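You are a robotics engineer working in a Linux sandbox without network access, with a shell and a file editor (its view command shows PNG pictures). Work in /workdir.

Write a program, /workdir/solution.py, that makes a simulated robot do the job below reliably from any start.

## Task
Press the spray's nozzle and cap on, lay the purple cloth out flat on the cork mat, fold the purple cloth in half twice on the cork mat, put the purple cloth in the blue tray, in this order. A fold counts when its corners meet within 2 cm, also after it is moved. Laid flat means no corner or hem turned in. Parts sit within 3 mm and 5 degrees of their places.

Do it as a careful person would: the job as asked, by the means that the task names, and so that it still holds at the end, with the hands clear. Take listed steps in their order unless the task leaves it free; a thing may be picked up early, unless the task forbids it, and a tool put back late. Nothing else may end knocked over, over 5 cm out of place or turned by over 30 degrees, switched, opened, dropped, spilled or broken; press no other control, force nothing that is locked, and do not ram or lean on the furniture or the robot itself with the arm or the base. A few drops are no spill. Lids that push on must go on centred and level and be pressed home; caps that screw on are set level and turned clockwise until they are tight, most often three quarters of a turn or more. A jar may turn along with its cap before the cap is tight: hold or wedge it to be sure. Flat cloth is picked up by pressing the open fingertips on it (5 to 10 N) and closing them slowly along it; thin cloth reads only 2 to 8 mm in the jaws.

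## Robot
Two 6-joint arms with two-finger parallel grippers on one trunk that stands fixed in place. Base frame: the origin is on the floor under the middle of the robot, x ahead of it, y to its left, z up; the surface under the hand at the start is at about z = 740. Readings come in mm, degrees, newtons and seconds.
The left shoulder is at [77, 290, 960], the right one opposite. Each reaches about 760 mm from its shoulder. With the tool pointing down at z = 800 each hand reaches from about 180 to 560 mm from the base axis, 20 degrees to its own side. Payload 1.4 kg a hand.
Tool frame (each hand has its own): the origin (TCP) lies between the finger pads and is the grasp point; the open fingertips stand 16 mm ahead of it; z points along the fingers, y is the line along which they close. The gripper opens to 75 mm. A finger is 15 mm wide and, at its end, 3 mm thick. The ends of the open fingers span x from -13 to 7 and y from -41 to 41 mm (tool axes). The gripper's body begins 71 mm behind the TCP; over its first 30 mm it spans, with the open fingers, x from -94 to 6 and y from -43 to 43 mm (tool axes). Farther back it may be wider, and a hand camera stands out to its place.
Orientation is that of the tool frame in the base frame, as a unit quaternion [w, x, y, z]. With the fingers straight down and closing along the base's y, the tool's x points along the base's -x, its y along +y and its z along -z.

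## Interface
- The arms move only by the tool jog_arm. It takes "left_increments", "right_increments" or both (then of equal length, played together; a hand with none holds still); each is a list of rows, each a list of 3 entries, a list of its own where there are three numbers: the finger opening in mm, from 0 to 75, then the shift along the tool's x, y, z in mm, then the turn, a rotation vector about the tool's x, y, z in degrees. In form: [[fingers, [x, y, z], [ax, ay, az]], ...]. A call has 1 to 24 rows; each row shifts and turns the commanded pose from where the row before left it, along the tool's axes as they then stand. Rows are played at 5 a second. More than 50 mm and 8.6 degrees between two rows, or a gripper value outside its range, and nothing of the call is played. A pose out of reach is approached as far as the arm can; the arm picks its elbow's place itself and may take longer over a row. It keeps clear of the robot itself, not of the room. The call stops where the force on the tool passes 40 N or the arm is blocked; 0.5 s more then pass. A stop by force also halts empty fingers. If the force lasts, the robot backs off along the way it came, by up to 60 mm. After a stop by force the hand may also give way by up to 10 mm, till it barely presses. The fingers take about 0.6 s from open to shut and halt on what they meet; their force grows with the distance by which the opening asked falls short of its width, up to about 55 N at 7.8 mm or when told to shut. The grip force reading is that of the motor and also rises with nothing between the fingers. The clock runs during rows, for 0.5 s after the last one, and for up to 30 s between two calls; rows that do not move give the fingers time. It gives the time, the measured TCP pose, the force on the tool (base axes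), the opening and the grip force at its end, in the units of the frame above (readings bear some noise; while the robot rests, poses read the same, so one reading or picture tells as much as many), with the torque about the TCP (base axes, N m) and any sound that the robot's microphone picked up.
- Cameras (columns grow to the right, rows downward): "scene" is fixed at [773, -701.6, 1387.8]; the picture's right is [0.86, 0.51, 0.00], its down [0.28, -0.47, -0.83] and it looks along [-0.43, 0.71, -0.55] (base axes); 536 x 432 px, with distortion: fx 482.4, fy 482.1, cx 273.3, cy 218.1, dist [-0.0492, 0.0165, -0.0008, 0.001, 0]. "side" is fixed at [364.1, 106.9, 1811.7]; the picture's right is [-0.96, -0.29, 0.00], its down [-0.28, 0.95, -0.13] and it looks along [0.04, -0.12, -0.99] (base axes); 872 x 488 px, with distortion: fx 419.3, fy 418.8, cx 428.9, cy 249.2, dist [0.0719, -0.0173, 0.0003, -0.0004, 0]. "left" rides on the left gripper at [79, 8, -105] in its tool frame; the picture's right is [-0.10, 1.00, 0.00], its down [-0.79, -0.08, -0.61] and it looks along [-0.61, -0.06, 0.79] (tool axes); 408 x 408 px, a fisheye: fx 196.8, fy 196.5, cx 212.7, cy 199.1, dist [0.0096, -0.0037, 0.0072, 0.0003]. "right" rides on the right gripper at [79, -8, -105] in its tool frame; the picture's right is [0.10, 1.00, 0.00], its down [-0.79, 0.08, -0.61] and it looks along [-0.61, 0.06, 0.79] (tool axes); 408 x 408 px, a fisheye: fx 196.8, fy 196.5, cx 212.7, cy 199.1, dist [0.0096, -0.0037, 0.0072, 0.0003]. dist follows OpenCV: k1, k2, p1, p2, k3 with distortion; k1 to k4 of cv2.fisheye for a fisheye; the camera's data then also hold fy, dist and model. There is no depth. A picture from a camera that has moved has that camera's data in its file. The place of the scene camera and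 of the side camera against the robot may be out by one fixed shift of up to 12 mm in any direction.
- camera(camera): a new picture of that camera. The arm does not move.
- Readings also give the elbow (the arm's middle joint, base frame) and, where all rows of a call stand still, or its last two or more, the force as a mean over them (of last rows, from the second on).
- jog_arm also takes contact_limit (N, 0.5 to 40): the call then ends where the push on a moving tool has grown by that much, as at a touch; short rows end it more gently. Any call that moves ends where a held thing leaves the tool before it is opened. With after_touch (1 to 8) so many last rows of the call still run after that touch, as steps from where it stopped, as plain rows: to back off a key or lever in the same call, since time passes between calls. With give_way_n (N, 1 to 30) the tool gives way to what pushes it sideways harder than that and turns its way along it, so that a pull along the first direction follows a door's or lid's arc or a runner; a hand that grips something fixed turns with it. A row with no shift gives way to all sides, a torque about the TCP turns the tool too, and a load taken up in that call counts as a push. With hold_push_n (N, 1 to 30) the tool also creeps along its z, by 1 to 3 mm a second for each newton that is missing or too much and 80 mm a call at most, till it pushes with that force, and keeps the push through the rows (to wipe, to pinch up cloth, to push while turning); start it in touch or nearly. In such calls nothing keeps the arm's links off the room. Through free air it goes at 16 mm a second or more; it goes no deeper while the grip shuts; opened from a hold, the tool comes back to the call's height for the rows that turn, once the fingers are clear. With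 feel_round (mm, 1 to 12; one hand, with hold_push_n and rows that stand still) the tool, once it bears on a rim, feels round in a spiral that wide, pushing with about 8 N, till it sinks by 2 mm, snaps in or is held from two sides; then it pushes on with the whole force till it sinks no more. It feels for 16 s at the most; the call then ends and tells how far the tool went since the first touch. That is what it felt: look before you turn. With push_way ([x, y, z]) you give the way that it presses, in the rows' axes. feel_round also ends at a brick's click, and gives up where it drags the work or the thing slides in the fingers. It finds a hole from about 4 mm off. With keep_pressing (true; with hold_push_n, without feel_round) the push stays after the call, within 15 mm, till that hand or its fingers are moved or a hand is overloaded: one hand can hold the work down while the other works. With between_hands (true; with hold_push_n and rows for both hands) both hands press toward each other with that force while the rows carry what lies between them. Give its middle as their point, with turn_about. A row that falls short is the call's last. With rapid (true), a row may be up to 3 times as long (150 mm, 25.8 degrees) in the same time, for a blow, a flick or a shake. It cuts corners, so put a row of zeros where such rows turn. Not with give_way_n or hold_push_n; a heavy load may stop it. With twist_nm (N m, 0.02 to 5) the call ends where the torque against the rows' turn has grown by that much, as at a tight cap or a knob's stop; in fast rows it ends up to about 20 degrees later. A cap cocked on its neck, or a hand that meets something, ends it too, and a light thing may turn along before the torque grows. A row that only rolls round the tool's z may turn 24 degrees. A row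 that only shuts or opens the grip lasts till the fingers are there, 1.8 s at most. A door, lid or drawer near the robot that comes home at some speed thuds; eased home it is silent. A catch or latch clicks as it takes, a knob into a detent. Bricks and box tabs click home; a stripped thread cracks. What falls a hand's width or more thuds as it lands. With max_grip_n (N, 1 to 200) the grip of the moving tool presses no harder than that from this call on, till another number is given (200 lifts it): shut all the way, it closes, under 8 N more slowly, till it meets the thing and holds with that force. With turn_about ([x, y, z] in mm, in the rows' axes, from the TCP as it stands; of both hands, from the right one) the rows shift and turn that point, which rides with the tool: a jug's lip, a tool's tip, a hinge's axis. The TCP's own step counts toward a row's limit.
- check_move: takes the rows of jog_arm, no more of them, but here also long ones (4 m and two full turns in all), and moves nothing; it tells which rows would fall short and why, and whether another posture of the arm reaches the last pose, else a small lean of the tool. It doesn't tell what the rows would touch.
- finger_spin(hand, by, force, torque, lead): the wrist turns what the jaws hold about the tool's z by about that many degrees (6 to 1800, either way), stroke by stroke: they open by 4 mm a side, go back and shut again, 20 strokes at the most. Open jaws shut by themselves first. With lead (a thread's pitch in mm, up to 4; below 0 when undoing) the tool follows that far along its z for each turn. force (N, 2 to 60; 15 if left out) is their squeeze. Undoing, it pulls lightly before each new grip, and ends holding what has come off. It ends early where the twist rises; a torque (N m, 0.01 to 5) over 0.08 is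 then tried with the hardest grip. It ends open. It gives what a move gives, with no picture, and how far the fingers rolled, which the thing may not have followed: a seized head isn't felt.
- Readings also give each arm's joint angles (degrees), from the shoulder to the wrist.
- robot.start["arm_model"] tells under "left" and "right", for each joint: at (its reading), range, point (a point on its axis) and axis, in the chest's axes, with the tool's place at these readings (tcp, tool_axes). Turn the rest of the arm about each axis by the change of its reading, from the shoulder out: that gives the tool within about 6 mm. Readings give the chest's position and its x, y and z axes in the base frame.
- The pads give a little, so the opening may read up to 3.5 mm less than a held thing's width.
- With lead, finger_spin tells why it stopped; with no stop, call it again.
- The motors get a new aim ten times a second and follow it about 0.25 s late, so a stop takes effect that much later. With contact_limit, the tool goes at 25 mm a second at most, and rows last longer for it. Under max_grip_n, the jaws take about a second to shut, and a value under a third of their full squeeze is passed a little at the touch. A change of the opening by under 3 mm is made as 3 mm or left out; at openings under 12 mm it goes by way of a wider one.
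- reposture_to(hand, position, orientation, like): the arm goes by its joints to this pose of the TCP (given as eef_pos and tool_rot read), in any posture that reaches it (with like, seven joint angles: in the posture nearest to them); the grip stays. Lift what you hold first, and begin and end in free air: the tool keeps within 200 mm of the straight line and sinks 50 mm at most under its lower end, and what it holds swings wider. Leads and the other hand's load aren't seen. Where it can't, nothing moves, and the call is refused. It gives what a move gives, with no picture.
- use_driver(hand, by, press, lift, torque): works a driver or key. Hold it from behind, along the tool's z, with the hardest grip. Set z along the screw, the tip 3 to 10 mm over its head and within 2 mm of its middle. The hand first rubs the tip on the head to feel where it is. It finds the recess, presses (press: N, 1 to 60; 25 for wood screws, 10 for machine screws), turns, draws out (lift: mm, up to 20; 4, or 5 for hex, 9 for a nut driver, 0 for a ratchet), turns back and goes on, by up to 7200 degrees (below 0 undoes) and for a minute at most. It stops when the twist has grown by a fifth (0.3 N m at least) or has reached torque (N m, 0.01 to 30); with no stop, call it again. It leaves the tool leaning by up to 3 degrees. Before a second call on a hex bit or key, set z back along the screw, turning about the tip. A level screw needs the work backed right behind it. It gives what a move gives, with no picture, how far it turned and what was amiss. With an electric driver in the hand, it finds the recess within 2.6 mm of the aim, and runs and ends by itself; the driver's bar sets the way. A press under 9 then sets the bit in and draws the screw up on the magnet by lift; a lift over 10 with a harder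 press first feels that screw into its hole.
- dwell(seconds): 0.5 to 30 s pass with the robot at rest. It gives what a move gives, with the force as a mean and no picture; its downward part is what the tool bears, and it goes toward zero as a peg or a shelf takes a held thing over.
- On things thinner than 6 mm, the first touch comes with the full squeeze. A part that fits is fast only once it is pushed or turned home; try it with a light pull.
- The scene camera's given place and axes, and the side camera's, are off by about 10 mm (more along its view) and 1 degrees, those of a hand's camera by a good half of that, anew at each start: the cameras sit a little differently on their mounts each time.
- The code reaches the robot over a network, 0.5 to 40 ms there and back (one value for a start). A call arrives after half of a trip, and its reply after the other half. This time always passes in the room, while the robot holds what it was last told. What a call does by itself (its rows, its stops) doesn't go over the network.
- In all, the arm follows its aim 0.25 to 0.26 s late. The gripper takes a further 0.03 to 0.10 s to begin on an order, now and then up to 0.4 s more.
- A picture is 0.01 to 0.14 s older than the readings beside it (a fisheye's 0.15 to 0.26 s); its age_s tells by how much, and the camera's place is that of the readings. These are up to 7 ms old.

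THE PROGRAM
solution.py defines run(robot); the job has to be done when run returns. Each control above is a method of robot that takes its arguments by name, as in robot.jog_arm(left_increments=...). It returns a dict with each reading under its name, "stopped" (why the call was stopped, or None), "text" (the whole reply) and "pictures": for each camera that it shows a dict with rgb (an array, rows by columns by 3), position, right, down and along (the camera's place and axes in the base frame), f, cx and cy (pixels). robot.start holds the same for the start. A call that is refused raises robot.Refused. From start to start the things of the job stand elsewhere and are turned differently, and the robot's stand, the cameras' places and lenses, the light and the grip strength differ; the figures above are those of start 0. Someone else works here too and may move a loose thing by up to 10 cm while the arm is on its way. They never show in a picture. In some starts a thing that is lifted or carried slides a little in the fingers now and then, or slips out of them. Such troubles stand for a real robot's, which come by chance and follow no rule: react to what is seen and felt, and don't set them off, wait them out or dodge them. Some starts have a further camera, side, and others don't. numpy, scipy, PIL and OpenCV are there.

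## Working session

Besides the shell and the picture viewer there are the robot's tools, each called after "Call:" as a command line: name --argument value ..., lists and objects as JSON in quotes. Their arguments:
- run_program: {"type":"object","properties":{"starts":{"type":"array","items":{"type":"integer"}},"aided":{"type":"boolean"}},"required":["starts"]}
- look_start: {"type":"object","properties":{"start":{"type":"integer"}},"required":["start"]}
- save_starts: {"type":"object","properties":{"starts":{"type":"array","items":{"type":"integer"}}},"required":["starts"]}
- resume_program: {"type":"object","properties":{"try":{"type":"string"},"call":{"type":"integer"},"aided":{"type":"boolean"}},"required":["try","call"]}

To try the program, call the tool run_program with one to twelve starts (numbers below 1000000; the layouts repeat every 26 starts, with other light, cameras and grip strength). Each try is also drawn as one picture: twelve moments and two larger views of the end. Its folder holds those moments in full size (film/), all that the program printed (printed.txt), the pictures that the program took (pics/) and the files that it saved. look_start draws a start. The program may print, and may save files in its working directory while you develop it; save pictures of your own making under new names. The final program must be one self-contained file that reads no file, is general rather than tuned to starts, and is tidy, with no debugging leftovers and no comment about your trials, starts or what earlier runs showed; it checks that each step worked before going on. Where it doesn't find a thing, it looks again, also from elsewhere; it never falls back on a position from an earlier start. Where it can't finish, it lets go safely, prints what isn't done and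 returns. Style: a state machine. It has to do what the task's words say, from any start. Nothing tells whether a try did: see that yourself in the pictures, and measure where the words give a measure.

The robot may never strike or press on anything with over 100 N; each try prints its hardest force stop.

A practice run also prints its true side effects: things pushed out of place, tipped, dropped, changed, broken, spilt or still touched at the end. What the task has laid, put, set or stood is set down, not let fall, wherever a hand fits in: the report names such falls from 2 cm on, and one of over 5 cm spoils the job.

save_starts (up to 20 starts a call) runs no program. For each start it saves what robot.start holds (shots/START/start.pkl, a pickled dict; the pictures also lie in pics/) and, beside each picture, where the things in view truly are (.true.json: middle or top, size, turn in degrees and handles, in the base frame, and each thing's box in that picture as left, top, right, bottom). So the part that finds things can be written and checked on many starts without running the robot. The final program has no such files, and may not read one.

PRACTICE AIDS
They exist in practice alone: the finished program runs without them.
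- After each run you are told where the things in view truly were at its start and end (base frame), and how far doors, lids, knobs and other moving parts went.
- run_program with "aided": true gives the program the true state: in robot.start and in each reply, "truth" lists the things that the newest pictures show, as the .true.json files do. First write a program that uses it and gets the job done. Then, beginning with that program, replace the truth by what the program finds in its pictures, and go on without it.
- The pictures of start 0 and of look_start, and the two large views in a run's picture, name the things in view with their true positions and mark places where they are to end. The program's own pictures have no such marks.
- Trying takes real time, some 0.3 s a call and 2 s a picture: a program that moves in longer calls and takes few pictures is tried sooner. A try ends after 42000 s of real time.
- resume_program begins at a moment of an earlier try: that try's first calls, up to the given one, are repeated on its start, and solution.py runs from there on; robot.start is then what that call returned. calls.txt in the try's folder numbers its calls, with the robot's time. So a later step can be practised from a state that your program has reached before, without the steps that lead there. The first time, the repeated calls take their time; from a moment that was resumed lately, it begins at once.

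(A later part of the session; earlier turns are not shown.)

```bash
cd /workdir && cat src/cloth.py
```

```text
# ---------------------------------------------------------------- handling the cloth

SHUT, EMPTY = 1.5, 1.8


def survey(rig):
    """The cloth's outline, seen from above by both hands' cameras, which follow it if it lies off the mat's middle."""
    centre, aside = rig.mat.centre, 0.0
    plan = TopMap(centre - [260.0, 400.0, 0.0], centre + [340.0, 520.0, 0.0])
    for further in (150.0, -70.0, None):
        poses = {arm: (vec(min(centre[0] - 90.0, 410.0), centre[1] + arm.kin.sign * 150.0 + aside, 1010.0),
                       tool_axes(aside / 6.0 - arm.kin.sign * 25.0, 22.0)) for arm in rig.arms}
        glide(rig, poses, {arm: [OPEN] for arm in rig.arms})
        views = [arm.look() for arm in rig.arms]
        round_brush = cv2.getStructuringElement(cv2.MORPH_ELLIPSE, (9, 9))
        patches = blobs(cv2.morphologyEx(cloth_map(views, plan).astype(np.uint8), cv2.MORPH_CLOSE, round_brush), 4000)
        if patches:
            found = Outline(patches[0], plan)
            further = np.clip(found.centre[1] - centre[1], -70.0, 150.0)
            if abs(further - aside) < 120.0:
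                found.views, found.plan, found.mask = views, plan, patches[0]
                return found
        if further is None:
            break
        aside = further
    raise Failed("the cloth is not to be seen")


def pinch_postures(spots, weight, onward=()):
    """Postures for pinching at spots and moving onward, with the jaws as near as may be to a direction for each, and their cost."""
    costs = {arm: weight * np.abs(wrap(2.0 * (YAWS + 90.0 - heading(jaws)))) / 2.0 + 0.7 * np.abs(TILTS - 10.0)
             + 0.15 * np.abs(wrap(YAWS - outward(arm, tip)))
             + sum(0.1 * strain(arm, *tip_pose(tip + shift, POSTURES)) for shift in onward) for arm, (tip, jaws) in spots.items()}
    return best_postures({arm: spot[0] for arm, spot in spots.items()}, dict.fromkeys(spots, POSTURES), costs, (0.0, 70.0))


def hover(rig, seen, tips, postures):
    """Bring the hands over spots of the cloth and check that it still lies as it was seen. Returns the hands' views."""
    goals = {arm: tip_pose(tips[arm] + UP * 115.0, postures[arm]) if arm in tips else home(arm) for arm in rig.arms}
    glide(rig, goals)
    rig.play({arm: path(arm.aimed, tip_pose(tips[arm] + UP * 70.0, postures[arm])) for arm in tips})
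    views = {}
    for arm, tip in tips.items():
        view = views[arm] = arm.look()
        view.origin, view.axes = arm.model.camera(arm.q)
        near = (norm(seen.plan.xy - tip[:2]) < 70.0) & (ndimage.distance_transform_edt(seen.mask) > 8.0)
        missing = np.mean(seen.plan.of(view, bare(view.image), MAT_Z + 2.0)[near] > 0.5)
        log('   hover', arm.side, yt(postures[arm]), round(float(missing), 2))
        if missing > 0.15:
            raise Failed("the cloth is not where it was seen")
    return views


def stroke(rig, shifts, openings, push):
    """Hand by hand, press the fingertips down and move the fingers from one opening to another while the hand shifts."""
    wait, rows = 9, 7
    grips = [openings[0]] * wait + list(np.linspace(*openings, rows + 1)[1:])
    for arm, shift in shifts.items():
        poses = [None] * wait + [(arm.aimed[0] + shift * k / rows, arm.aimed[1]) for k in range(1, rows + 1)] + [None]
        arm.play(poses, grips, hold_push_n=push, push_way=(arm.axes.T @ -UP).tolist(), max_grip_n=200.0)


def pinch(rig, tips, postures, opening, push=6.0, shifts=None):
    """Pinch the cloth up at spots, with all hands at once."""
    goals = {arm: tip_pose(tips[arm] - 7.0 * at_height(postures[arm][:, 2], 0.0) + UP * 12.0, postures[arm]) for arm in tips}
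    rig.play({arm: path(arm.aimed, goals[arm], 15.0) + [None] for arm in tips}, dict.fromkeys(tips, [opening]))
    settle(rig, goals)
    stroke(rig, shifts or dict.fromkeys(tips, np.zeros(3)), (opening, SHUT), push)
    log('   pinch', [(arm.side[0], (tip_of(arm.pose) - tips[arm]).round(1).tolist(), arm.width, arm.force[2]) for arm in tips])


def settle(rig, goals):
    """Work off what the soft joints have left of a move."""
    fixes = {arm: (arm.aimed[0] + 0.85 * (point - arm.point), from_rotvec(0.7 * to_rotvec(axes @ arm.axes.T)) @ arm.aimed[1])
             for arm, (point, axes) in goals.items()}
    rig.play({arm: [fix, None] for arm, fix in fixes.items()})


def rise(rig, arms, by=UP * 70.0):
    rig.play({arm: path(arm.pose, (arm.point + by, arm.axes), 12.0) for arm in arms})


def release(rig, arms, opening=40.0):
    rig.play(dict.fromkeys(arms, [None] * 4), dict.fromkeys(arms, np.linspace(SHUT, opening, 5)[1:]))
    rise(rig, arms)


def holding(rig):
    return [arm for arm in rig.arms if arm.grip == SHUT and arm.width > EMPTY]


def waypoints(stages, step=60.0):
    """Points at most a step apart on the straight ways between stages, without the first."""
    points = []
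    for a, b in zip(stages, stages[1:]):
        count = int(np.ceil(max(np.abs(b - a).max(), 1.0) / step))
        points += [a + (b - a) * k / count for k in range(1, count + 1)]
    return points


def carry(rig, ways, wishes, step=22.0):
    """Lead the cloth along ways, and check that it stays in the hands."""
    poses, cost = plan_carry({arm: arm.aimed for arm in ways}, ways, wishes, step)
    if cost > 1000.0:
        raise Failed("the hands cannot follow the way that the cloth has to go")
    stopped = rig.play(poses)
    if stopped or set(holding(rig)) != set(ways):
        raise Failed(f"the cloth was not carried all the way ({stopped or 'it left the fingers'})")


def work_place(rig):
    """Where the flat cloth's middle is to lie: all on the mat, and as handy as may be."""
    return rig.mat.centre + np.clip(vec(450.0, 0.0, MAT_Z) - rig.mat.centre, -12.0, 12.0)


def drape(rig, arm):
    """Let the cloth hang from one hand and draw it across the mat, so that its lowest corner trails."""
    tip, side = tip_of(arm.aimed), arm.kin.sign
    middle = vec(min(rig.mat.centre[0], 470.0), *rig.mat.centre[1:])
    way = waypoints([tip, at_height(tip, max(tip[2], MAT_Z + 120.0)), middle + vec(0.0, side * 290.0, 340.0),
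                     middle + vec(0.0, side * -50.0, 40.0), middle + vec(0.0, side * -130.0, 16.0)])
    carry(rig, {arm: way}, {arm: [tool_axes(side * -45.0, 15.0)] * len(way)}, 26.0)
    release(rig, [arm])


def fetch(rig, seen, corners):
    """Take the first of some corners that a hand reaches well, and drape the cloth from it."""
    options = []
    for rank, corner in enumerate(corners):
        tip = corner.point + unit(corner.inward + unit(seen.centre - corner.point)) * 24.0
        for arm in rig.arms:
            postures, cost = pinch_postures({arm: (tip, np.cross(UP, corner.inward))}, 0.3)
            options.append((cost + 40.0 * rank + 60.0 * (arm is rig.right), arm, tip, postures))
    cost, arm, tip, postures = min(options, key=lambda option: option[0])
    if cost > 1000.0:
        raise Failed("the cloth is out of reach")
    hover(rig, seen, {arm: tip}, postures)
    pinch(rig, {arm: tip}, postures, 52.0)
    if not holding(rig):
        raise Failed("the fingers did not get the cloth")
    drape(rig, arm)


class Span:
    """Both hands holding the cloth. A stage is the middle between them, their line's turn from the y axis and their distance."""

    def __init__(self, rig):
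        self.rig = rig
        self.first = self.stage()
        self.axes = {arm: rot(2, -self.first[3]) @ arm.axes for arm in rig.arms}

    def stage(self):
        left, right = (tip_of(arm.aimed) for arm in self.rig.arms)
        return np.r_[(left + right) / 2.0, wrap(heading(left - right) - 90.0), norm((left - right)[:2])]

    def go(self, stages, step=22.0, lean=0.0):
        """Go through stages, leaning the hands about their line by the end."""
        scale = vec(1.0, 1.0, 1.0, 3.0, 1.0)
        way = [stage / scale for stage in waypoints([stage * scale for stage in [self.stage()] + stages])]
        leans = np.linspace(0.0, lean, len(way) + 1)[1:]
        ways = {arm: [w[:3] + arm.kin.sign * w[4] / 2.0 * along(90.0 + w[3]) for w in way] for arm in self.axes}
        wishes = {arm: [rot(2, w[3]) @ rot(1, -more) @ axes for w, more in zip(way, leans)] for arm, axes in self.axes.items()}
        carry(self.rig, ways, wishes, step)

    def tension(self):
        left, right = self.rig.arms
        return float((right.force - left.force) @ unit(left.point - right.point)) / 2.0

    def stretch(self, most):
        """Draw the hands apart till the cloth is taut. Returns their distance."""
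        stage, slack = self.stage(), None
        for _ in range(20):
            if stage[4] > most:
                break
            step = 4.0 if slack is not None and self.tension() > slack + 1.0 else 8.0
            out = along(90.0 + stage[3]) * step / 2.0
            self.rig.play({arm: [(arm.aimed[0] + arm.kin.sign * out, arm.aimed[1]), None, None] for arm in self.axes}, exact=True)
            stage = self.stage()

            slack = min(self.tension(), 1.5) if slack is None else slack
            if self.tension() > slack + 2.5:
                break
        return stage[4] - 3.0


def hem_cost(seen, first, second):
    """How little the outline from one corner to another looks like a whole hem with clean corners."""
    chord = second.point - first.point
    stretch = seen.stretch(first.index, first.index + (second.index - first.index) % len(seen.points))
    bend = np.abs(np.cross(stretch - first.point, unit(chord))[:, 2]).max()
    length = 0.5 * max(SIDE - 6.0 - norm(chord), 0.0) + 1.5 * max(norm(chord) - SIDE - 6.0, 0.0)
    return length + 0.6 * bend + sum(0.3 * max(90.0 - c.angle, 0.0) + 0.6 * max(c.angle - 92.0, 0.0) for c in (first, second))


def choose_grips(rig, seen, last):
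    """The two corners to spread the cloth from, other than those held last: spots and postures for the hands."""
    pairs = [(hem_cost(seen, a, b) + 60.0 * all(any(norm((c.point - p)[:2]) < 65.0 for p in last) for c in (a, b)), a, b)
             for a in seen.corners for b in seen.corners if norm(a.point - b.point) > 150.0]
    options = []
    for unlike, *pair in sorted(pairs, key=lambda pair: pair[0])[:5]:
        for corners in (pair, pair[::-1]):
            turn = abs(wrap(heading(corners[0].point - corners[1].point) - 90.0))
            if turn < 115.0:
                spots = {arm: (c.point + c.inward * 26.0, np.cross(UP, c.inward)) for arm, c in zip(rig.arms, corners)}
                postures, cost = pinch_postures(spots, 0.3)
                options.append((unlike + 0.05 * (cost + turn) + 1000.0 * (cost > 1000.0), unlike,
                                {arm: spot[0] for arm, spot in spots.items()}, postures))
    cost, *best = min(options, key=lambda option: option[0], default=[1000.0])
    return best if cost < 1000.0 else None


def spread(rig, seen, tips, postures, opening=44.0):
    """Hang the cloth taut between both hands and lay it on the mat, the held edge leading. Returns where that edge ends."""
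    def gathered(arm, axes, line):
        return 0.5 * opening * abs(axes[:, 1] @ line) * line

    hover(rig, seen, tips, postures)
    line = unit(tips[rig.left] - tips[rig.right])
    pinch(rig, tips, postures, opening, 6.0, {arm: -arm.kin.sign * gathered(arm, postures[arm], line) for arm in tips})
    if len(holding(rig)) < 2:
        release(rig, rig.arms, opening)
        raise Failed("the fingers did not get the cloth")
    span, place = Span(rig), work_place(rig)
    first = span.first
    way = -np.sign((seen.centre - first[:3]) @ along(first[3]))
    end = place[0] + way * 112.0
    start = np.clip(end - way * 390.0, 240.0, 710.0)

    def stage(x, z):
        return vec(x, place[1], MAT_Z + z, 0.0, width)

    width = first[4]
    span.go([first + vec(0.0, 0.0, 110.0, 0.0, 0.0), stage(np.clip(first[0], 380.0, 500.0), 320.0)], 30.0)
    width = span.stretch(330.0)
    span.go([stage(start, 315.0)], 30.0)
    spy('hang')
    level = max(abs(end - start) - 275.0, 71.0)
    span.go([stage(start + way * 70.0, 240.0), stage(start + way * level, 240.0), stage(end - way * 35.0, 30.0), stage(end, 14.0)])
    level_postures, cost = best_postures({arm: tip_of(arm.aimed) for arm in tips}, dict.fromkeys(tips, POSTURES),
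                                         {arm: angle_between(POSTURES, span.axes[arm]) + angle_between(POSTURES, arm.axes) for arm in tips})
    log('   laid', way, first[3], first[4], width, [(yt(span.axes[a]), yt(level_postures[a])) for a in tips])
    rig.play({arm: path(arm.aimed, tip_pose(tip_of(arm.aimed), level_postures[arm])) for arm in tips})
    spy('laid')
    shifts = {arm: arm.kin.sign * gathered(arm, arm.axes, along(90.0)) + way * gathered(arm, arm.axes, along(0.0)) for arm in tips}
    stroke(rig, shifts, (SHUT, opening), 4.0)
    ends = [tip_of(arm.pose) for arm in tips]
    rise(rig, rig.arms)
    return ends


def pinch_crease(rig, seen, tips, way, opening, push, onward):
    """Pinch the cloth half way between its two ends along a way, and measure that the halves are of equal length."""
    def excess(arm, view, point):
        inward = unit(seen.centre - tips[arm]) * 20.0 if len(tips) == 2 else np.cross(UP, way) * 80.0
        point = at_height(point - (len(tips) == 1) * inward / 2.0, MAT_Z + 2.0 * (3 - len(tips)))
        ahead, behind = (reach_of(view, point, side * way, inward, (60.0, 200.0)) for side in (1.0, -1.0))
        log('      halves', arm.side, ahead, behind)
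        return ahead - behind

    postures, cost = pinch_postures({arm: (tip, way) for arm, tip in tips.items()}, 3.0, onward)
    if cost > 1000.0:
        raise Failed("the cloth's middle is out of reach")
    postures = {arm: rot(2, wrap(2.0 * (heading(way) - heading(axes[:, 1]))) / 2.0) @ axes for arm, axes in postures.items()}
    views = hover(rig, seen, tips, postures)
    tips = {arm: tip + way * np.clip(excess(arm, views[arm], tip) / 2.0, -8.0, 8.0) + way * OFF(arm, len(tips)) for arm, tip in tips.items()}
    for _ in range(1):
        pinch(rig, tips, postures, opening, push)
        errors = {arm: excess(arm, arm.glimpse(), tip_of(arm.pose)) for arm in tips}
        log('   crease', [round(e, 1) for e in errors.values()])
    if len(holding(rig)) < len(tips):
        release(rig, list(tips), opening)
        raise Failed("the fingers did not get the cloth")


def fold(rig, arms, way, end, lean):
    """Lift the pinched crease till both halves hang, and lay them one on the other with the crease leading along a way to an end."""
    tips = {arm: tip_of(arm.aimed) for arm in arms}
    middle = np.mean(list(tips.values()), axis=0)
    across = unit(arms[0].axes[:, 1] * [1.0, 1.0, 0.0]) if len(arms) == 1 else np.cross(UP, unit(tips[arms[0]] - tips[arms[1]]))
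    turn = wrap(2.0 * (heading(way) - heading(across))) / 2.0
    stages = [(at_height(middle, MAT_Z + 70.0), 0.0, 0.0), (at_height(middle, MAT_Z + 145.0), 0.0, 0.0)]
    lay = [(end - way * back + UP * height, turn, lean * share) for back, height, share in
           ((180.0, 143.0, 0.0), (135.0, 105.0, 0.3), (90.0, 85.0, 0.6), (55.0, 52.0, 0.9), (22.0, 22.0, 1.0), (0.0, 11.0, 1.0))]
    axes = {arm: arm.aimed[1] for arm in arms}
    for part in (stages + lay[:1], lay[1:]):
        ways = {arm: [point + rot(2, turn) @ at_height(tips[arm] - middle, 0.0) for point, turn, _ in part] for arm in arms}
        wishes = {arm: [from_rotvec(np.cross(UP, way) * more) @ rot(2, turn) @ axes[arm] for _, turn, more in part] for arm in arms}
        carry(rig, ways, wishes, 14.0)
        rig.play({arms[0]: [None] * 3})
        spy('fold')
    rig.play(dict.fromkeys(arms, [None] * 3), dict.fromkeys(arms, [8.0, 16.0, 24.0]))
    rise(rig, arms, UP * 55.0 + way * 25.0)


def find_tray(rig):
    """Place the tray by the left hand's camera and the fixed ones, from as many places as it takes."""
    arm = rig.left
    views = [view for view in map(rig.look, rig.fixed) if view.placed]
    for x, y, yaw in ((0.0, 260.0, 15.0), (-60.0, 300.0, 0.0), (20.0, 150.0, 40.0)):
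        glide(rig, {arm: (vec(min(rig.mat.centre[0], 500.0) + x, rig.mat.centre[1] + y, 1000.0), tool_axes(yaw, 35.0)), rig.right: home(rig.right)})
        views.append(arm.look())
        tray = Tray.find(views[-1:], rig.mat) or Tray.find(views, rig.mat)
        if tray is not None:
            return tray
    raise Failed("the tray is not to be seen")


def stow(rig, seen, tip, way, opening, push):
    """Pinch the folded cloth beside its last crease, which faces a way, and lay it in the tray with that crease toward the robot."""
    arm = rig.left
    postures, cost = pinch_postures({arm: (tip, way)}, 3.0)
    if cost > 1000.0:
        raise Failed("the folded cloth is out of reach")
    hover(rig, seen, {arm: tip}, postures)
    pinch(rig, {arm: tip}, postures, opening, push)
    axes = rot(2, 180.0 - heading(way)) @ arm.aimed[1]
    carry(rig, {arm: [tip + UP * 70.0, tip + UP * 160.0]}, {arm: [arm.aimed[1]] * 2}, 14.0)
    spy('lifted')
    inward = -rig.tray.axes[:, 0]
    turn = rot(2, heading(-inward))
    stages = [(-60.0, 170.0), (75.0, 165.0), (70.0, 125.0), (45.0, 100.0), (5.0, 65.0), (-30.0, 32.0), (-52.0, 14.0)]
    ways = [rig.tray.centre - inward * out + UP * height for out, height in stages]
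    wishes = [turn @ rot(1, -np.clip((norm((point - arm.kin.base)[:2]) - 500.0) / 3.5, 20.0, 68.0)) @ axes for point in ways]
    carry(rig, {arm: ways[:2]}, {arm: wishes[:2]}, 20.0)
    arm.play([None] * 4)
    spy('over')
    carry(rig, {arm: ways[2:]}, {arm: wishes[2:]}, 14.0)
    arm.play([None] * 3, [8.0, 16.0, 24.0])
    spy('laid')
    rise(rig, [arm], UP * 60.0 + inward * 20.0)
```

```bash
cd /workdir && cat src/job.py && cat src/exp_fold2.py
```

```text
# ---------------------------------------------------------------- the job

class Job:
    """The state machine. Each state does one step, checks it and returns the next state."""

    # Places over the mat's middle (x, y outward, z) and postures (yaw, tilt, lean) from which a hand sees the mat.
    SIGHTS = [(-80, 250, 250, -20, 0, 0), (-20, 150, 200, -60, 15, 0), (40, 130, 185, 20, 25, 10), (-60, 110, 130, -90, -15, 10),
              (-60, 120, 230, 40, -10, -15), (60, 200, 220, -30, 35, 0), (-110, 170, 185, -30, 10, -20)]
    # Places (x, y from the mat's middle) and postures (yaw, tilt) from which the right hand sees the spray's parts.
    LOOKOUTS = [(-150, -230, -15, 0), (-40, -330, 35, 20), (0, -150, -45, 20), (60, -200, -10, 35), (-100, -100, 0, 10),
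                (-100, -380, 60, -5), (-140, -140, -70, -15)]

    def __init__(self, robot):
        self.rig = Rig(robot)
        self.left, self.right = self.rig.arms
        self.loose = [Nozzle, Cap]
        self.bottle = self.part = self.seen = None
        self.held_last, self.areas = [], []
        self.visits = {}

    def count(self, name, most):
        """Count one more go at something, and give up if there have been too many."""
        self.visits[name] = self.visits.get(name, 0) + 1
        if self.visits[name] > most:
            raise GiveUp(f"{name} did not work in {most} goes")
        return self.visits[name]

    def calibrate(self):
        """Find the mat, and fit both arms' models and the fixed cameras to it."""
        rig = self.rig
        self.count("finding the mat", 3)
        rig.mat = Mat.find([View(rig.picture(name)) for name in rig.fixed])
        if rig.mat is None:
            raise Failed("the mat is not to be seen")
        middle = vec(np.clip(rig.mat.centre[0], 420.0, 470.0), *rig.mat.centre[1:])
        glide(rig, {arm: home(arm) for arm in rig.arms}, {arm: [OPEN] for arm in rig.arms})
        for arm in rig.arms:
            side = arm.kin.sign
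            for x, y, z, yaw, tilt, lean in self.SIGHTS:
                pose = middle + vec(x, side * y, z), tool_axes(side * yaw, tilt, side * lean)
                if arm.margin(*pose) > 2.0:
                    glide(rig, {arm: pose})
                    arm.look()
            glide(rig, {arm: home(arm)})
            if len(arm.model.poses) < 4:
                raise Failed(f"the {arm.side} hand's camera does not show the mat")
        return self.find_parts

    def find_parts(self):
        """Look over the bench for the bottle and the loose parts."""
        rig, arm, kind = self.rig, self.right, self.loose[0]
        go = self.count(f"putting the {kind.name} on", 9)
        views = [rig.look("scene")]
        views = views if rig.fixed["scene"] is not None else []
        wanted = [Bottle] + [kind for kind in self.loose[::-1] if not isinstance(arm.held, kind)]
        rig.posts = {}
        for x, y, yaw, tilt in self.LOOKOUTS:
            pose = vec(max(min(rig.mat.centre[0], 500.0) + x, 290.0), rig.mat.centre[1] + y, 985.0), tool_axes(yaw, tilt)
            if strain(arm, *pose) < 1000.0:
                glide(rig, {arm: pose}, None if arm.held else {arm: [OPEN]})
                views.append(arm.look())
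            if len(views) > 3:
                found = {}
                for each in wanted:
                    found[each] = each.find(views, rig.mat, [part for part in found.values() if part])
                if all(found.values()):
                    break
        st('found', 'bottle', 'nozzle', 'cap')
        rig.posts = {part.name: part.post for part in found.values() if part}
        if found[Bottle] is None:
            raise Failed("the bottle is not to be seen standing on the bench")
        self.bottle, self.part = found[Bottle], found.get(kind)
        self.bottle.orient(views)
        return self.push_part if arm.held else self.inspect_part if self.part else self.check_part

    def inspect_part(self):
        """See from close by how the part rests."""
        arm, part, views = self.right, self.part, []
        out = outward(arm, part.centre)
        for turn in (-35.0, 35.0, None, 90.0, -90.0):
            turn = wrap(2.0 * (heading(self.part.axis) - out)) / 2.0 if turn is None else turn
            views.append(peek(arm, part.centre, out + turn))
            if len(views) > 1:
                self.part = type(part).rested(views, self.rig.mat, part.centre, (3.5, 1.5, 0.5, 0.2))
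                log('   inspect', self.part.centre, self.part.axis, [round(self.part.agreement(view), 2) for view in views])
                st('seen', part.name)
                if max(self.part.agreement(view) for view in views[-2:]) < 0.6:
                    raise Failed(f"the {part.name} is not where it was seen")
                if self.part.orient(views):
                    self.rig.posts[part.name] = self.part.post
                    return self.take_part if self.part.axis[2] < -0.7 else self.turn_part
        raise Failed(f"the {part.name}'s open end is not to be seen")

    def turn_part(self):
        self.count(f"standing the {self.part.name} up", 8)
        self.part = turn_over(self.right, self.part)
        return self.inspect_part

    def take_part(self):
        """Pick the standing part up with a tilt of the hand that also suits the push."""
        arm, part = self.right, self.part
        picks = grasp_poses(arm, part, FINE)[1] + 0.1 * np.abs(wrap(FINE_YAWS - outward(arm, part.centre)))
        puts = pressing_costs(arm, self.bottle, part.seat + part.hold, FINE)
        costs = picks + puts.reshape(-1, 72).min(1).repeat(72) + np.abs(FINE_TILTS - 10.0)
        log('   take', yt(FINE[costs.argmin()]), costs.min(), picks[costs.argmin()])
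        awkward = costs.min() > puts.min() + 100.0 or FINE_TILTS[costs.argmin()] > max(FINE_TILTS[puts.argmin()], 10.0) + 6.0
        if awkward and norm(part.centre - free_spot(self.rig, part)) > 80.0:
            self.count(f"fetching the {part.name}", 4)
            grasp(arm, part, FINE[(picks + np.abs(FINE_TILTS - 10.0)).argmin()])
            self.part = type(part)(put_aside(arm) + UP * part.height)
            return self.inspect_part
        grasp(arm, part, FINE[costs.argmin()])
        return self.push_part

    def push_part(self):
        if not push_on(self.right, self.bottle):
            put_aside(self.right)
            raise Failed("the part did not go on the bottle")
        let_go(self.right)
        return self.check_part

    def check_part(self):
        """Measure how high the part sits on the bottle."""
        arm, bottle, kind = self.right, self.bottle, self.loose[0]
        views = [peek(arm, bottle.foot + UP * 80.0, outward(arm, bottle.centre) + turn) for turn in (55.0, -55.0)]
        bottle.fit(views, (3.0, 1.0, 0.3, 0.1))
        self.rig.posts["bottle"] = bottle.post
        seat = bottle.foot + UP * (kind.seat + kind.length / 2)
        part = kind(seat + UP * 8.0, -UP).fit(views, (3.5, 1.0, 0.3, 0.1), [UP])
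        proud = part.centre[2] - seat[2]
        log('RESULT', kind.name, part.centre - seat, [round(each.agreement(view), 2) for view in views for each in (part, bottle)])
        st('end', kind.name, 'bottle')
        if max(part.agreement(view) for view in views) < 0.45:
            raise Failed(f"the {kind.name} is not on the bottle")
        if proud > 1.8 and self.count(f"pressing the {kind.name} home", 99) <= 3:
            press_home(arm, bottle, kind)
            return self.check_part
        if proud > 3.0:
            raise GiveUp(f"the {kind.name} sits {proud:.0f} mm too high")
        self.loose.pop(0)
        return self.find_parts if self.loose else self.look_at_cloth

    def look_at_cloth(self):
        """Tell from the cloth's outline whether it lies flat on the mat, or else how to open it further."""
        self.count("laying the cloth flat", 30)
        seen = self.seen = survey(self.rig)
        quad = Quad(seen)
        show(seen, quad, 'look')
        on_mat = (np.abs(self.rig.mat.local(quad.corners)) < MAT_HALF - 2.0).all()
        if on_mat and quad.sides.min() > SIDE - 12.0 and quad.gaps.max() < 9.0 and quad.wobble < 9.0:
            self.held_last, self.areas = [], []
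            return self.fold_first
        self.areas.append(seen.area)
        stuck = len(self.areas) > 4 and max(self.areas[-4:]) < min(max(self.areas[:-4]) + 0.03, 0.88)
        away = np.abs(self.rig.mat.local(seen.centre)).max() > 170.0
        return self.fetch_cloth if stuck or away else self.spread_cloth

    def fetch_cloth(self):
        """Bring the cloth to the mat with one hand, which also shakes its folds out."""
        self.held_last, self.areas = [], []
        fetch(self.rig, self.seen, sorted(self.seen.corners, key=lambda corner: norm(corner.point - self.rig.mat.centre) + corner.angle))
        return self.look_at_cloth

    def spread_cloth(self):
        grips = choose_grips(self.rig, self.seen, self.held_last)
        if grips is None:
            return self.fetch_cloth
        unlike, tips, postures = grips
        mark(tips, unlike)
        self.held_last = spread(self.rig, self.seen, tips, postures)
        return self.look_at_cloth

    def fold_first(self):
        """Fold the near half under the far half."""
        rig, quad = self.rig, Quad(self.seen)
        middles = quad.corners + quad.ways / 2.0
        ends = middles[[middles[:, 1].argmax(), middles[:, 1].argmin()]]
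        line = unit(ends[0] - ends[1])
        tips = {arm: end - arm.kin.sign * line * 15.0 for arm, end in zip(rig.arms, ends)}
        before()
        pinch_crease(rig, self.seen, tips, np.cross(line, UP), PAR['o1'], 6.0, [vec(x, 0.0, z) for x, z in ((-60.0, 50.0), (-120.0, 0.0))])
        fold(rig, rig.arms, along(180.0), work_place(rig) - vec(120.0, 0.0, 0.0), PAR['lean'])
        self.seen = survey(rig)
        show(self.seen, Quad(self.seen), 'fold1')
        return self.fold_second

    def fold_second(self):
        """Fold the left half under the right half."""
        rig, quad = self.rig, Quad(self.seen)
        longer = quad.sides.argmax() % 2
        way = unit(quad.ways[longer] - quad.ways[longer + 2])
        before()
        pinch_crease(rig, self.seen, {self.left: quad.centre}, way * np.sign(way[1]), PAR['o2'], 9.0, ())
        fold(rig, [self.left], along(90.0), at_height([max(quad.centre[0], rig.mat.centre[0] - 60.0), rig.mat.centre[1] + 110.0], MAT_Z), PAR['lean'])
        self.seen = survey(rig)
        show(self.seen, Quad(self.seen), 'fold2')
        return self.stow_cloth

    def stow_cloth(self):
        rig, quad = self.rig, Quad(self.seen)
        rig.tray = find_tray(rig)
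        middles = quad.corners + quad.ways / 2.0
        crease = middles[:, 1].argmax()
        way = unit(np.cross(quad.ways[crease], UP))
        stow(rig, self.seen, middles[crease] - way * PAR['in'], way, PAR['o3'], PAR['p3'])
        self.seen = survey(rig)
        show(self.seen, Quad(self.seen), 'tray')
        return None

    def recover(self):
        """Get the hands clear after a step that did not work, and start again from what is to be seen."""
        rig = self.rig
        if rig.mat is None:
            return self.calibrate
        if not self.loose:
            self.put_cloth_down()
        for arm in rig.arms:
            if arm.held is None and arm.width < 30.0:
                arm.fingers(arm.width + 20.0, 3)
            if arm.point[2] < 940.0:
                arm.move(at_height(arm.point, min(arm.point[2] + 100.0, 950.0)), arm.axes, step=15.0)
        return self.find_parts if self.loose else self.look_at_cloth

    def put_cloth_down(self):
        """Lay down a cloth that is still held."""
        arms = holding(self.rig)
        if len(arms) == 2:
            self.rig.play({arm: path(arm.aimed, tip_pose(at_height(tip_of(arm.aimed), MAT_Z + 25.0), arm.aimed[1]), 20.0) for arm in arms})
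            release(self.rig, arms)
        elif arms:
            other = self.left if arms[0] is self.right else self.right
            glide(self.rig, {other: home(other)}, {other: [OPEN]})
            drape(self.rig, arms[0])
def snap(arm,tag):
    v=arm.glimpse(); v.tag=tag; return v
def _named(f,name):
    def g(self): return f(self)
    g.__name__=name; return g
def cs(tag,origin=None):
    v=W[0].rig.look('scene'); v.tag=tag; C=tc(); o=vec(0,0,743) if origin is None else at_height(origin,743)
    log('   ',tag,str((C-o).round().astype(int).tolist()).replace(' ','')); return C
def halves(view,point,way,aside,z=2.):
    point=at_height(point,MAT_Z+z)
    return np.array([reach_of(view,point,s*way,aside,(60.,200.)) for s in (1.,-1.)])
def truehalves(arm,way,n):
    C=tc(); d=(C-tip_of(arm.pose)); near=np.argsort(np.abs(np.cross(d,way)[:,2]))[:n]
    return sorted((d[near]@way).round().astype(int).tolist())
def regrip(rig,arm,way,excess,push):
    more=np.clip(excess/PAR['eta'],-30,30); opening=14.+abs(more)
    start=arm.aimed; arm.play([(start[0]+way*more/4+UP*2,start[1]),(start[0]+way*more/2+UP*6,start[1]),None],[opening/2,opening])
    stroke(rig,{arm:-way*more/2},(opening,SHUT),push)
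def rel(tag,arm,way):
    v=W[0].rig.look('scene'); v.tag=tag; d=tc()-at_height(tip_of(arm.pose),743); out=np.cross(way,UP)
    log('   ',tag,'along',(d@way).round().astype(int),'out',(d@out).round().astype(int),'z',d[:,2].round().astype(int),'r',norm(d[:,:2]).round().astype(int))
def drag(rig,arms,way,end,lean,run,L=125.,floor=0.,profile=None,roll=0.):
    tips={a:tip_of(a.aimed) for a in arms}; middle=np.mean(list(tips.values()),axis=0)
    across=unit(arms[0].axes[:,1]*[1,1,0]) if len(arms)==1 else np.cross(UP,unit(tips[arms[0]]-tips[arms[1]]))
    turn=wrap(2*(heading(way)-heading(across)))/2
    axes={a:a.aimed[1] for a in arms}
    if len(arms)==1 and profile: turn=wrap(heading(way)-heading(LAST['way']))
    stages=[(at_height(middle,MAT_Z+70),0.,0.),(at_height(middle,MAT_Z+L+25+floor),0.,0.)]
    stages+=[(p,turn*k/3,lean*k/3) for k in (1,2,3) for p in [stages[1][0]+(end-way*run+UP*(L+20+floor)-stages[1][0])*k/3]]
    lay=[(end-way*back+UP*h,turn,lean*s) for back,h,s in profile or PAR['prof']]
    for part,tag in ((stages,'hang'),(lay[:2],'brush'),(lay[2:],'laid')):
        ways={a:[p+rot(2,t)@at_height(tips[a]-middle,0) for p,t,_ in part] for a in arms}
        wishes={a:[from_rotvec(np.cross(UP,way)*m)@rot(2,t)@axes[a]@rot(1,-roll*np.clip((p[2]-MAT_Z-20)/70,0,1)*np.sign((axes[a]@rot(1,-5))[2,2]-axes[a][2,2])) for p,t,m in part] for a in arms}
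        carry(rig,ways,wishes,14.); rig.play({arms[0]:[None]*2})
        rel(tag+str(int(angle_between(arms[0].axes,wishes[arms[0]][-1]))),arms[0],way)
    rig.play(dict.fromkeys(arms,[None]*3),dict.fromkeys(arms,[8.,16.,24.]))
    rise(rig,arms,UP*50+way*35); snap(arms[0],'free')
def square(postures,way): return {a:rot(2,wrap(2*(heading(way)-heading(A[:,1])))/2)@A for a,A in postures.items()}
def x_fold1(job):
    rig,seen=job.rig,job.seen; quad=Quad(seen); before()
    middles=quad.corners+quad.ways/2; ends=middles[[middles[:,1].argmax(),middles[:,1].argmin()]]; line=unit(ends[0]-ends[1]); way=np.cross(line,UP)
    tips={a:e-a.kin.sign*line*PAR['side'] for a,e in zip(rig.arms,ends)}
    P,cost=pinch_postures({a:(t,way) for a,t in tips.items()},3.,[vec(-120,0,0),vec(170,0,140)]); P=square(P,way)
    hover(rig,seen,tips,P)
    goals={a:tip_pose(tips[a]-7*at_height(P[a][:,2],0)+UP*12,P[a]) for a in tips}
    rig.play({a:path(a.aimed,goals[a],15.)+[None] for a in tips},dict.fromkeys(tips,[PAR['o1']])); settle(rig,goals); settle(rig,goals)
    aside={a:-a.kin.sign*line*20 for a in tips}; bias={}
    for a in tips:
        h=halves(snap(a,''),tips[a],way,aside[a]); bias[a]=h[0]-h[1]; log('   pre',a.side,yt(P[a]),h,truehalves(a,way,2),'roll',round(np.degrees(a.axes[2,1]),2))
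    stroke(rig,dict.fromkeys(tips,np.zeros(3)),(PAR['o1'],SHUT),PAR['p1'])
    for a in tips:
        for go in range(PAR['goes']+1):
            h=halves(snap(a,'pinched'),tip_of(a.pose),way,aside[a]); e=h[0]-h[1]-bias[a]-PAR['want']
            log('   post',a.side,h,round(e,1),truehalves(a,way,2),'w',a.width,'roll',round(np.degrees(a.axes[2,1]),2))
            if abs(e)<4 or go==PAR['goes']: break
            regrip(rig,a,way,e,PAR['p1'])
    drag(rig,rig.arms,along(180.),work_place(rig)-vec(125,0,0),PAR['lean'],300.)
    job.seen=survey(rig); show(job.seen,Quad(job.seen),'fold1')
    return job.fold_second
def down(arm,tip,A,opening,h=14.):
    goal={arm:tip_pose(tip-7*at_height(A[:,2],0)+UP*h,A)}
    arm.play(path(arm.aimed,goal[arm],15.)+[None],[opening]); settle(arm.rig,goal); settle(arm.rig,goal)
def x_fold2(job):
    rig,seen=job.rig,job.seen; quad=Quad(seen); arm=rig.left
    k=quad.sides.argmax()%2; way=unit(quad.ways[k]-quad.ways[k+2]); way*=np.sign(way[1]); out=np.cross(way,UP)
    tip=quad.centre+out*PAR['x2']; P,cost=pinch_postures({arm:(tip,way)},3.); P=square(P,way)
    hover(rig,seen,{arm:tip},P); down(arm,tip,P[arm],PAR['o2']); rel('pre',arm,way)
    line=quad.centre+out*15
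    h=halves(snap(arm,''),line,way,out*40,4.); bias=h[0]-h[1]; log('   pre',yt(P[arm]),h)
    for n,(x,o,push) in enumerate(PAR['walk']):
        if n: arm.fingers(o,2); rise(rig,[arm],UP*12)
        down(arm,quad.centre+out*x,P[arm],o,16.)
        if push>0: stroke(rig,{arm:np.zeros(3)},(o,SHUT),push)
        else:
            g={arm:tip_pose(quad.centre+out*x-UP*push,P[arm])}; arm.play([g[arm],None]); settle(rig,g); arm.fingers(SHUT,7); arm.play([None]*2)
        if n<len(PAR['walk'])-1: snap(arm,'pinched'); log('   w',arm.width); rel('walk',arm,way)
    for go in range(PAR['goes']+1):
        h=halves(snap(arm,'pinched'),line+way*((tip_of(arm.pose)-tip)@way),way,out*40,4.); e=h[0]-h[1]-bias
        log('   post',h,round(e,1),'w',arm.width); rel('post',arm,way)
        if abs(e)<4 or go==PAR['goes']: break
        regrip(rig,arm,way,e,PAR['p2'])
    lane=along(PAR['lane']); end=at_height([min(rig.mat.centre[0],470.)-20,rig.mat.centre[1]+150],MAT_Z)
    drag(rig,[arm],lane,end,PAR['l2'],280.,L=PAR['L2'],roll=PAR['roll']); job.crease=end
    job.seen=survey(rig); show(job.seen,Quad(job.seen),'fold2')
    return job.stow_cloth if job.seen.area<.29 else None
def x_stow(job):
    rig,seen=job.rig,job.seen; quad=Quad(seen); arm=rig.left; rig.tray=tray=find_tray(rig)
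    middles=quad.corners+quad.ways/2; k=norm(middles-job.crease).argmin(); way=unit(np.cross(quad.ways[k],UP))
    edge=seen.points[np.argmin(norm(seen.points-middles[k]))]; d,m=PAR['d3'],PAR['m3']
    tip=edge-way*(d-m)/2; A=tool_axes(heading(way)-90,25.); P={arm:A}
    hover(rig,seen,{arm:tip},P); snap(arm,'hover'); down(arm,tip,A,d+m,22.); rel('pre',arm,way)
    stroke(rig,{arm:-way*(d+m)/2*PAR['pin']},(d+m,SHUT),PAR['p3']); snap(arm,'pinched'); log('   w',arm.width,yt(A)); rel('post',arm,way)
    lane=tray.axes[:,1]; mid=tray.centre-tray.axes[:,0]*15; a=tip_of(arm.aimed); e=mid-lane*90; t=np.linspace(0,1,9)[1:,None]
    b,c=a+way*15,e-lane*70
    pts=[at_height(p,MAT_Z+PAR['h3']) for p in (1-t)**3*a+3*t*(1-t)**2*b+3*t*t*(1-t)*c+t**3*e]+[mid+lane*y+UP*z for y,z in ((-40,PAR['h3']),(10,50),(45,30),(66,14))]
    yaws=[heading(way)-90]+[heading(q-p)-90 for p,q in zip([a]+pts,pts)]; yaws=ndimage.gaussian_filter1d(np.array(yaws),1.5,mode='nearest')[1:]*PAR['follow']
    wishes=[tool_axes(y,np.clip((norm((p-arm.kin.base)[:2])-470)/4.2,25,52)) for p,y in zip(pts,yaws)]
    for i,j in ((0,4),(4,8),(8,10),(10,12)):
        carry(rig,{arm:pts[i:j]},{arm:wishes[i:j]},14.); rel('tow'+str(int(angle_between(arm.axes,wishes[j-1]))),arm,lane)
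    arm.play([None]*3,[8.,16.,24.]); rise(rig,[arm],UP*60); snap(arm,'free'); rel('end',arm,lane)
    C=tc(); log('   FINAL',norm(C[:,None]-C).max().round(),T('cloth')['lies_open'])
PAR.update(prof=((255,120,1.),(110,92,1.),(35,28,1.),(0,10,1.)),L2=160.,roll=0.,side=15.,o1=42.,p1=9.,goes=2,want=0.,eta=.8,x2=0.,o2=56.,p2=9.,pre=0,lane=105.,h3=58.,follow=.7,le=1.,l2=40.,l3=45.,d3=24.,m3=12.,pin=1.,p3=8.,lean=35.)
Job.fold_first=_named(x_fold1,'fold_first'); Job.fold_second=_named(x_fold2,'fold_second')
Job.stow_cloth=_named(x_stow,'stow_cloth')
```

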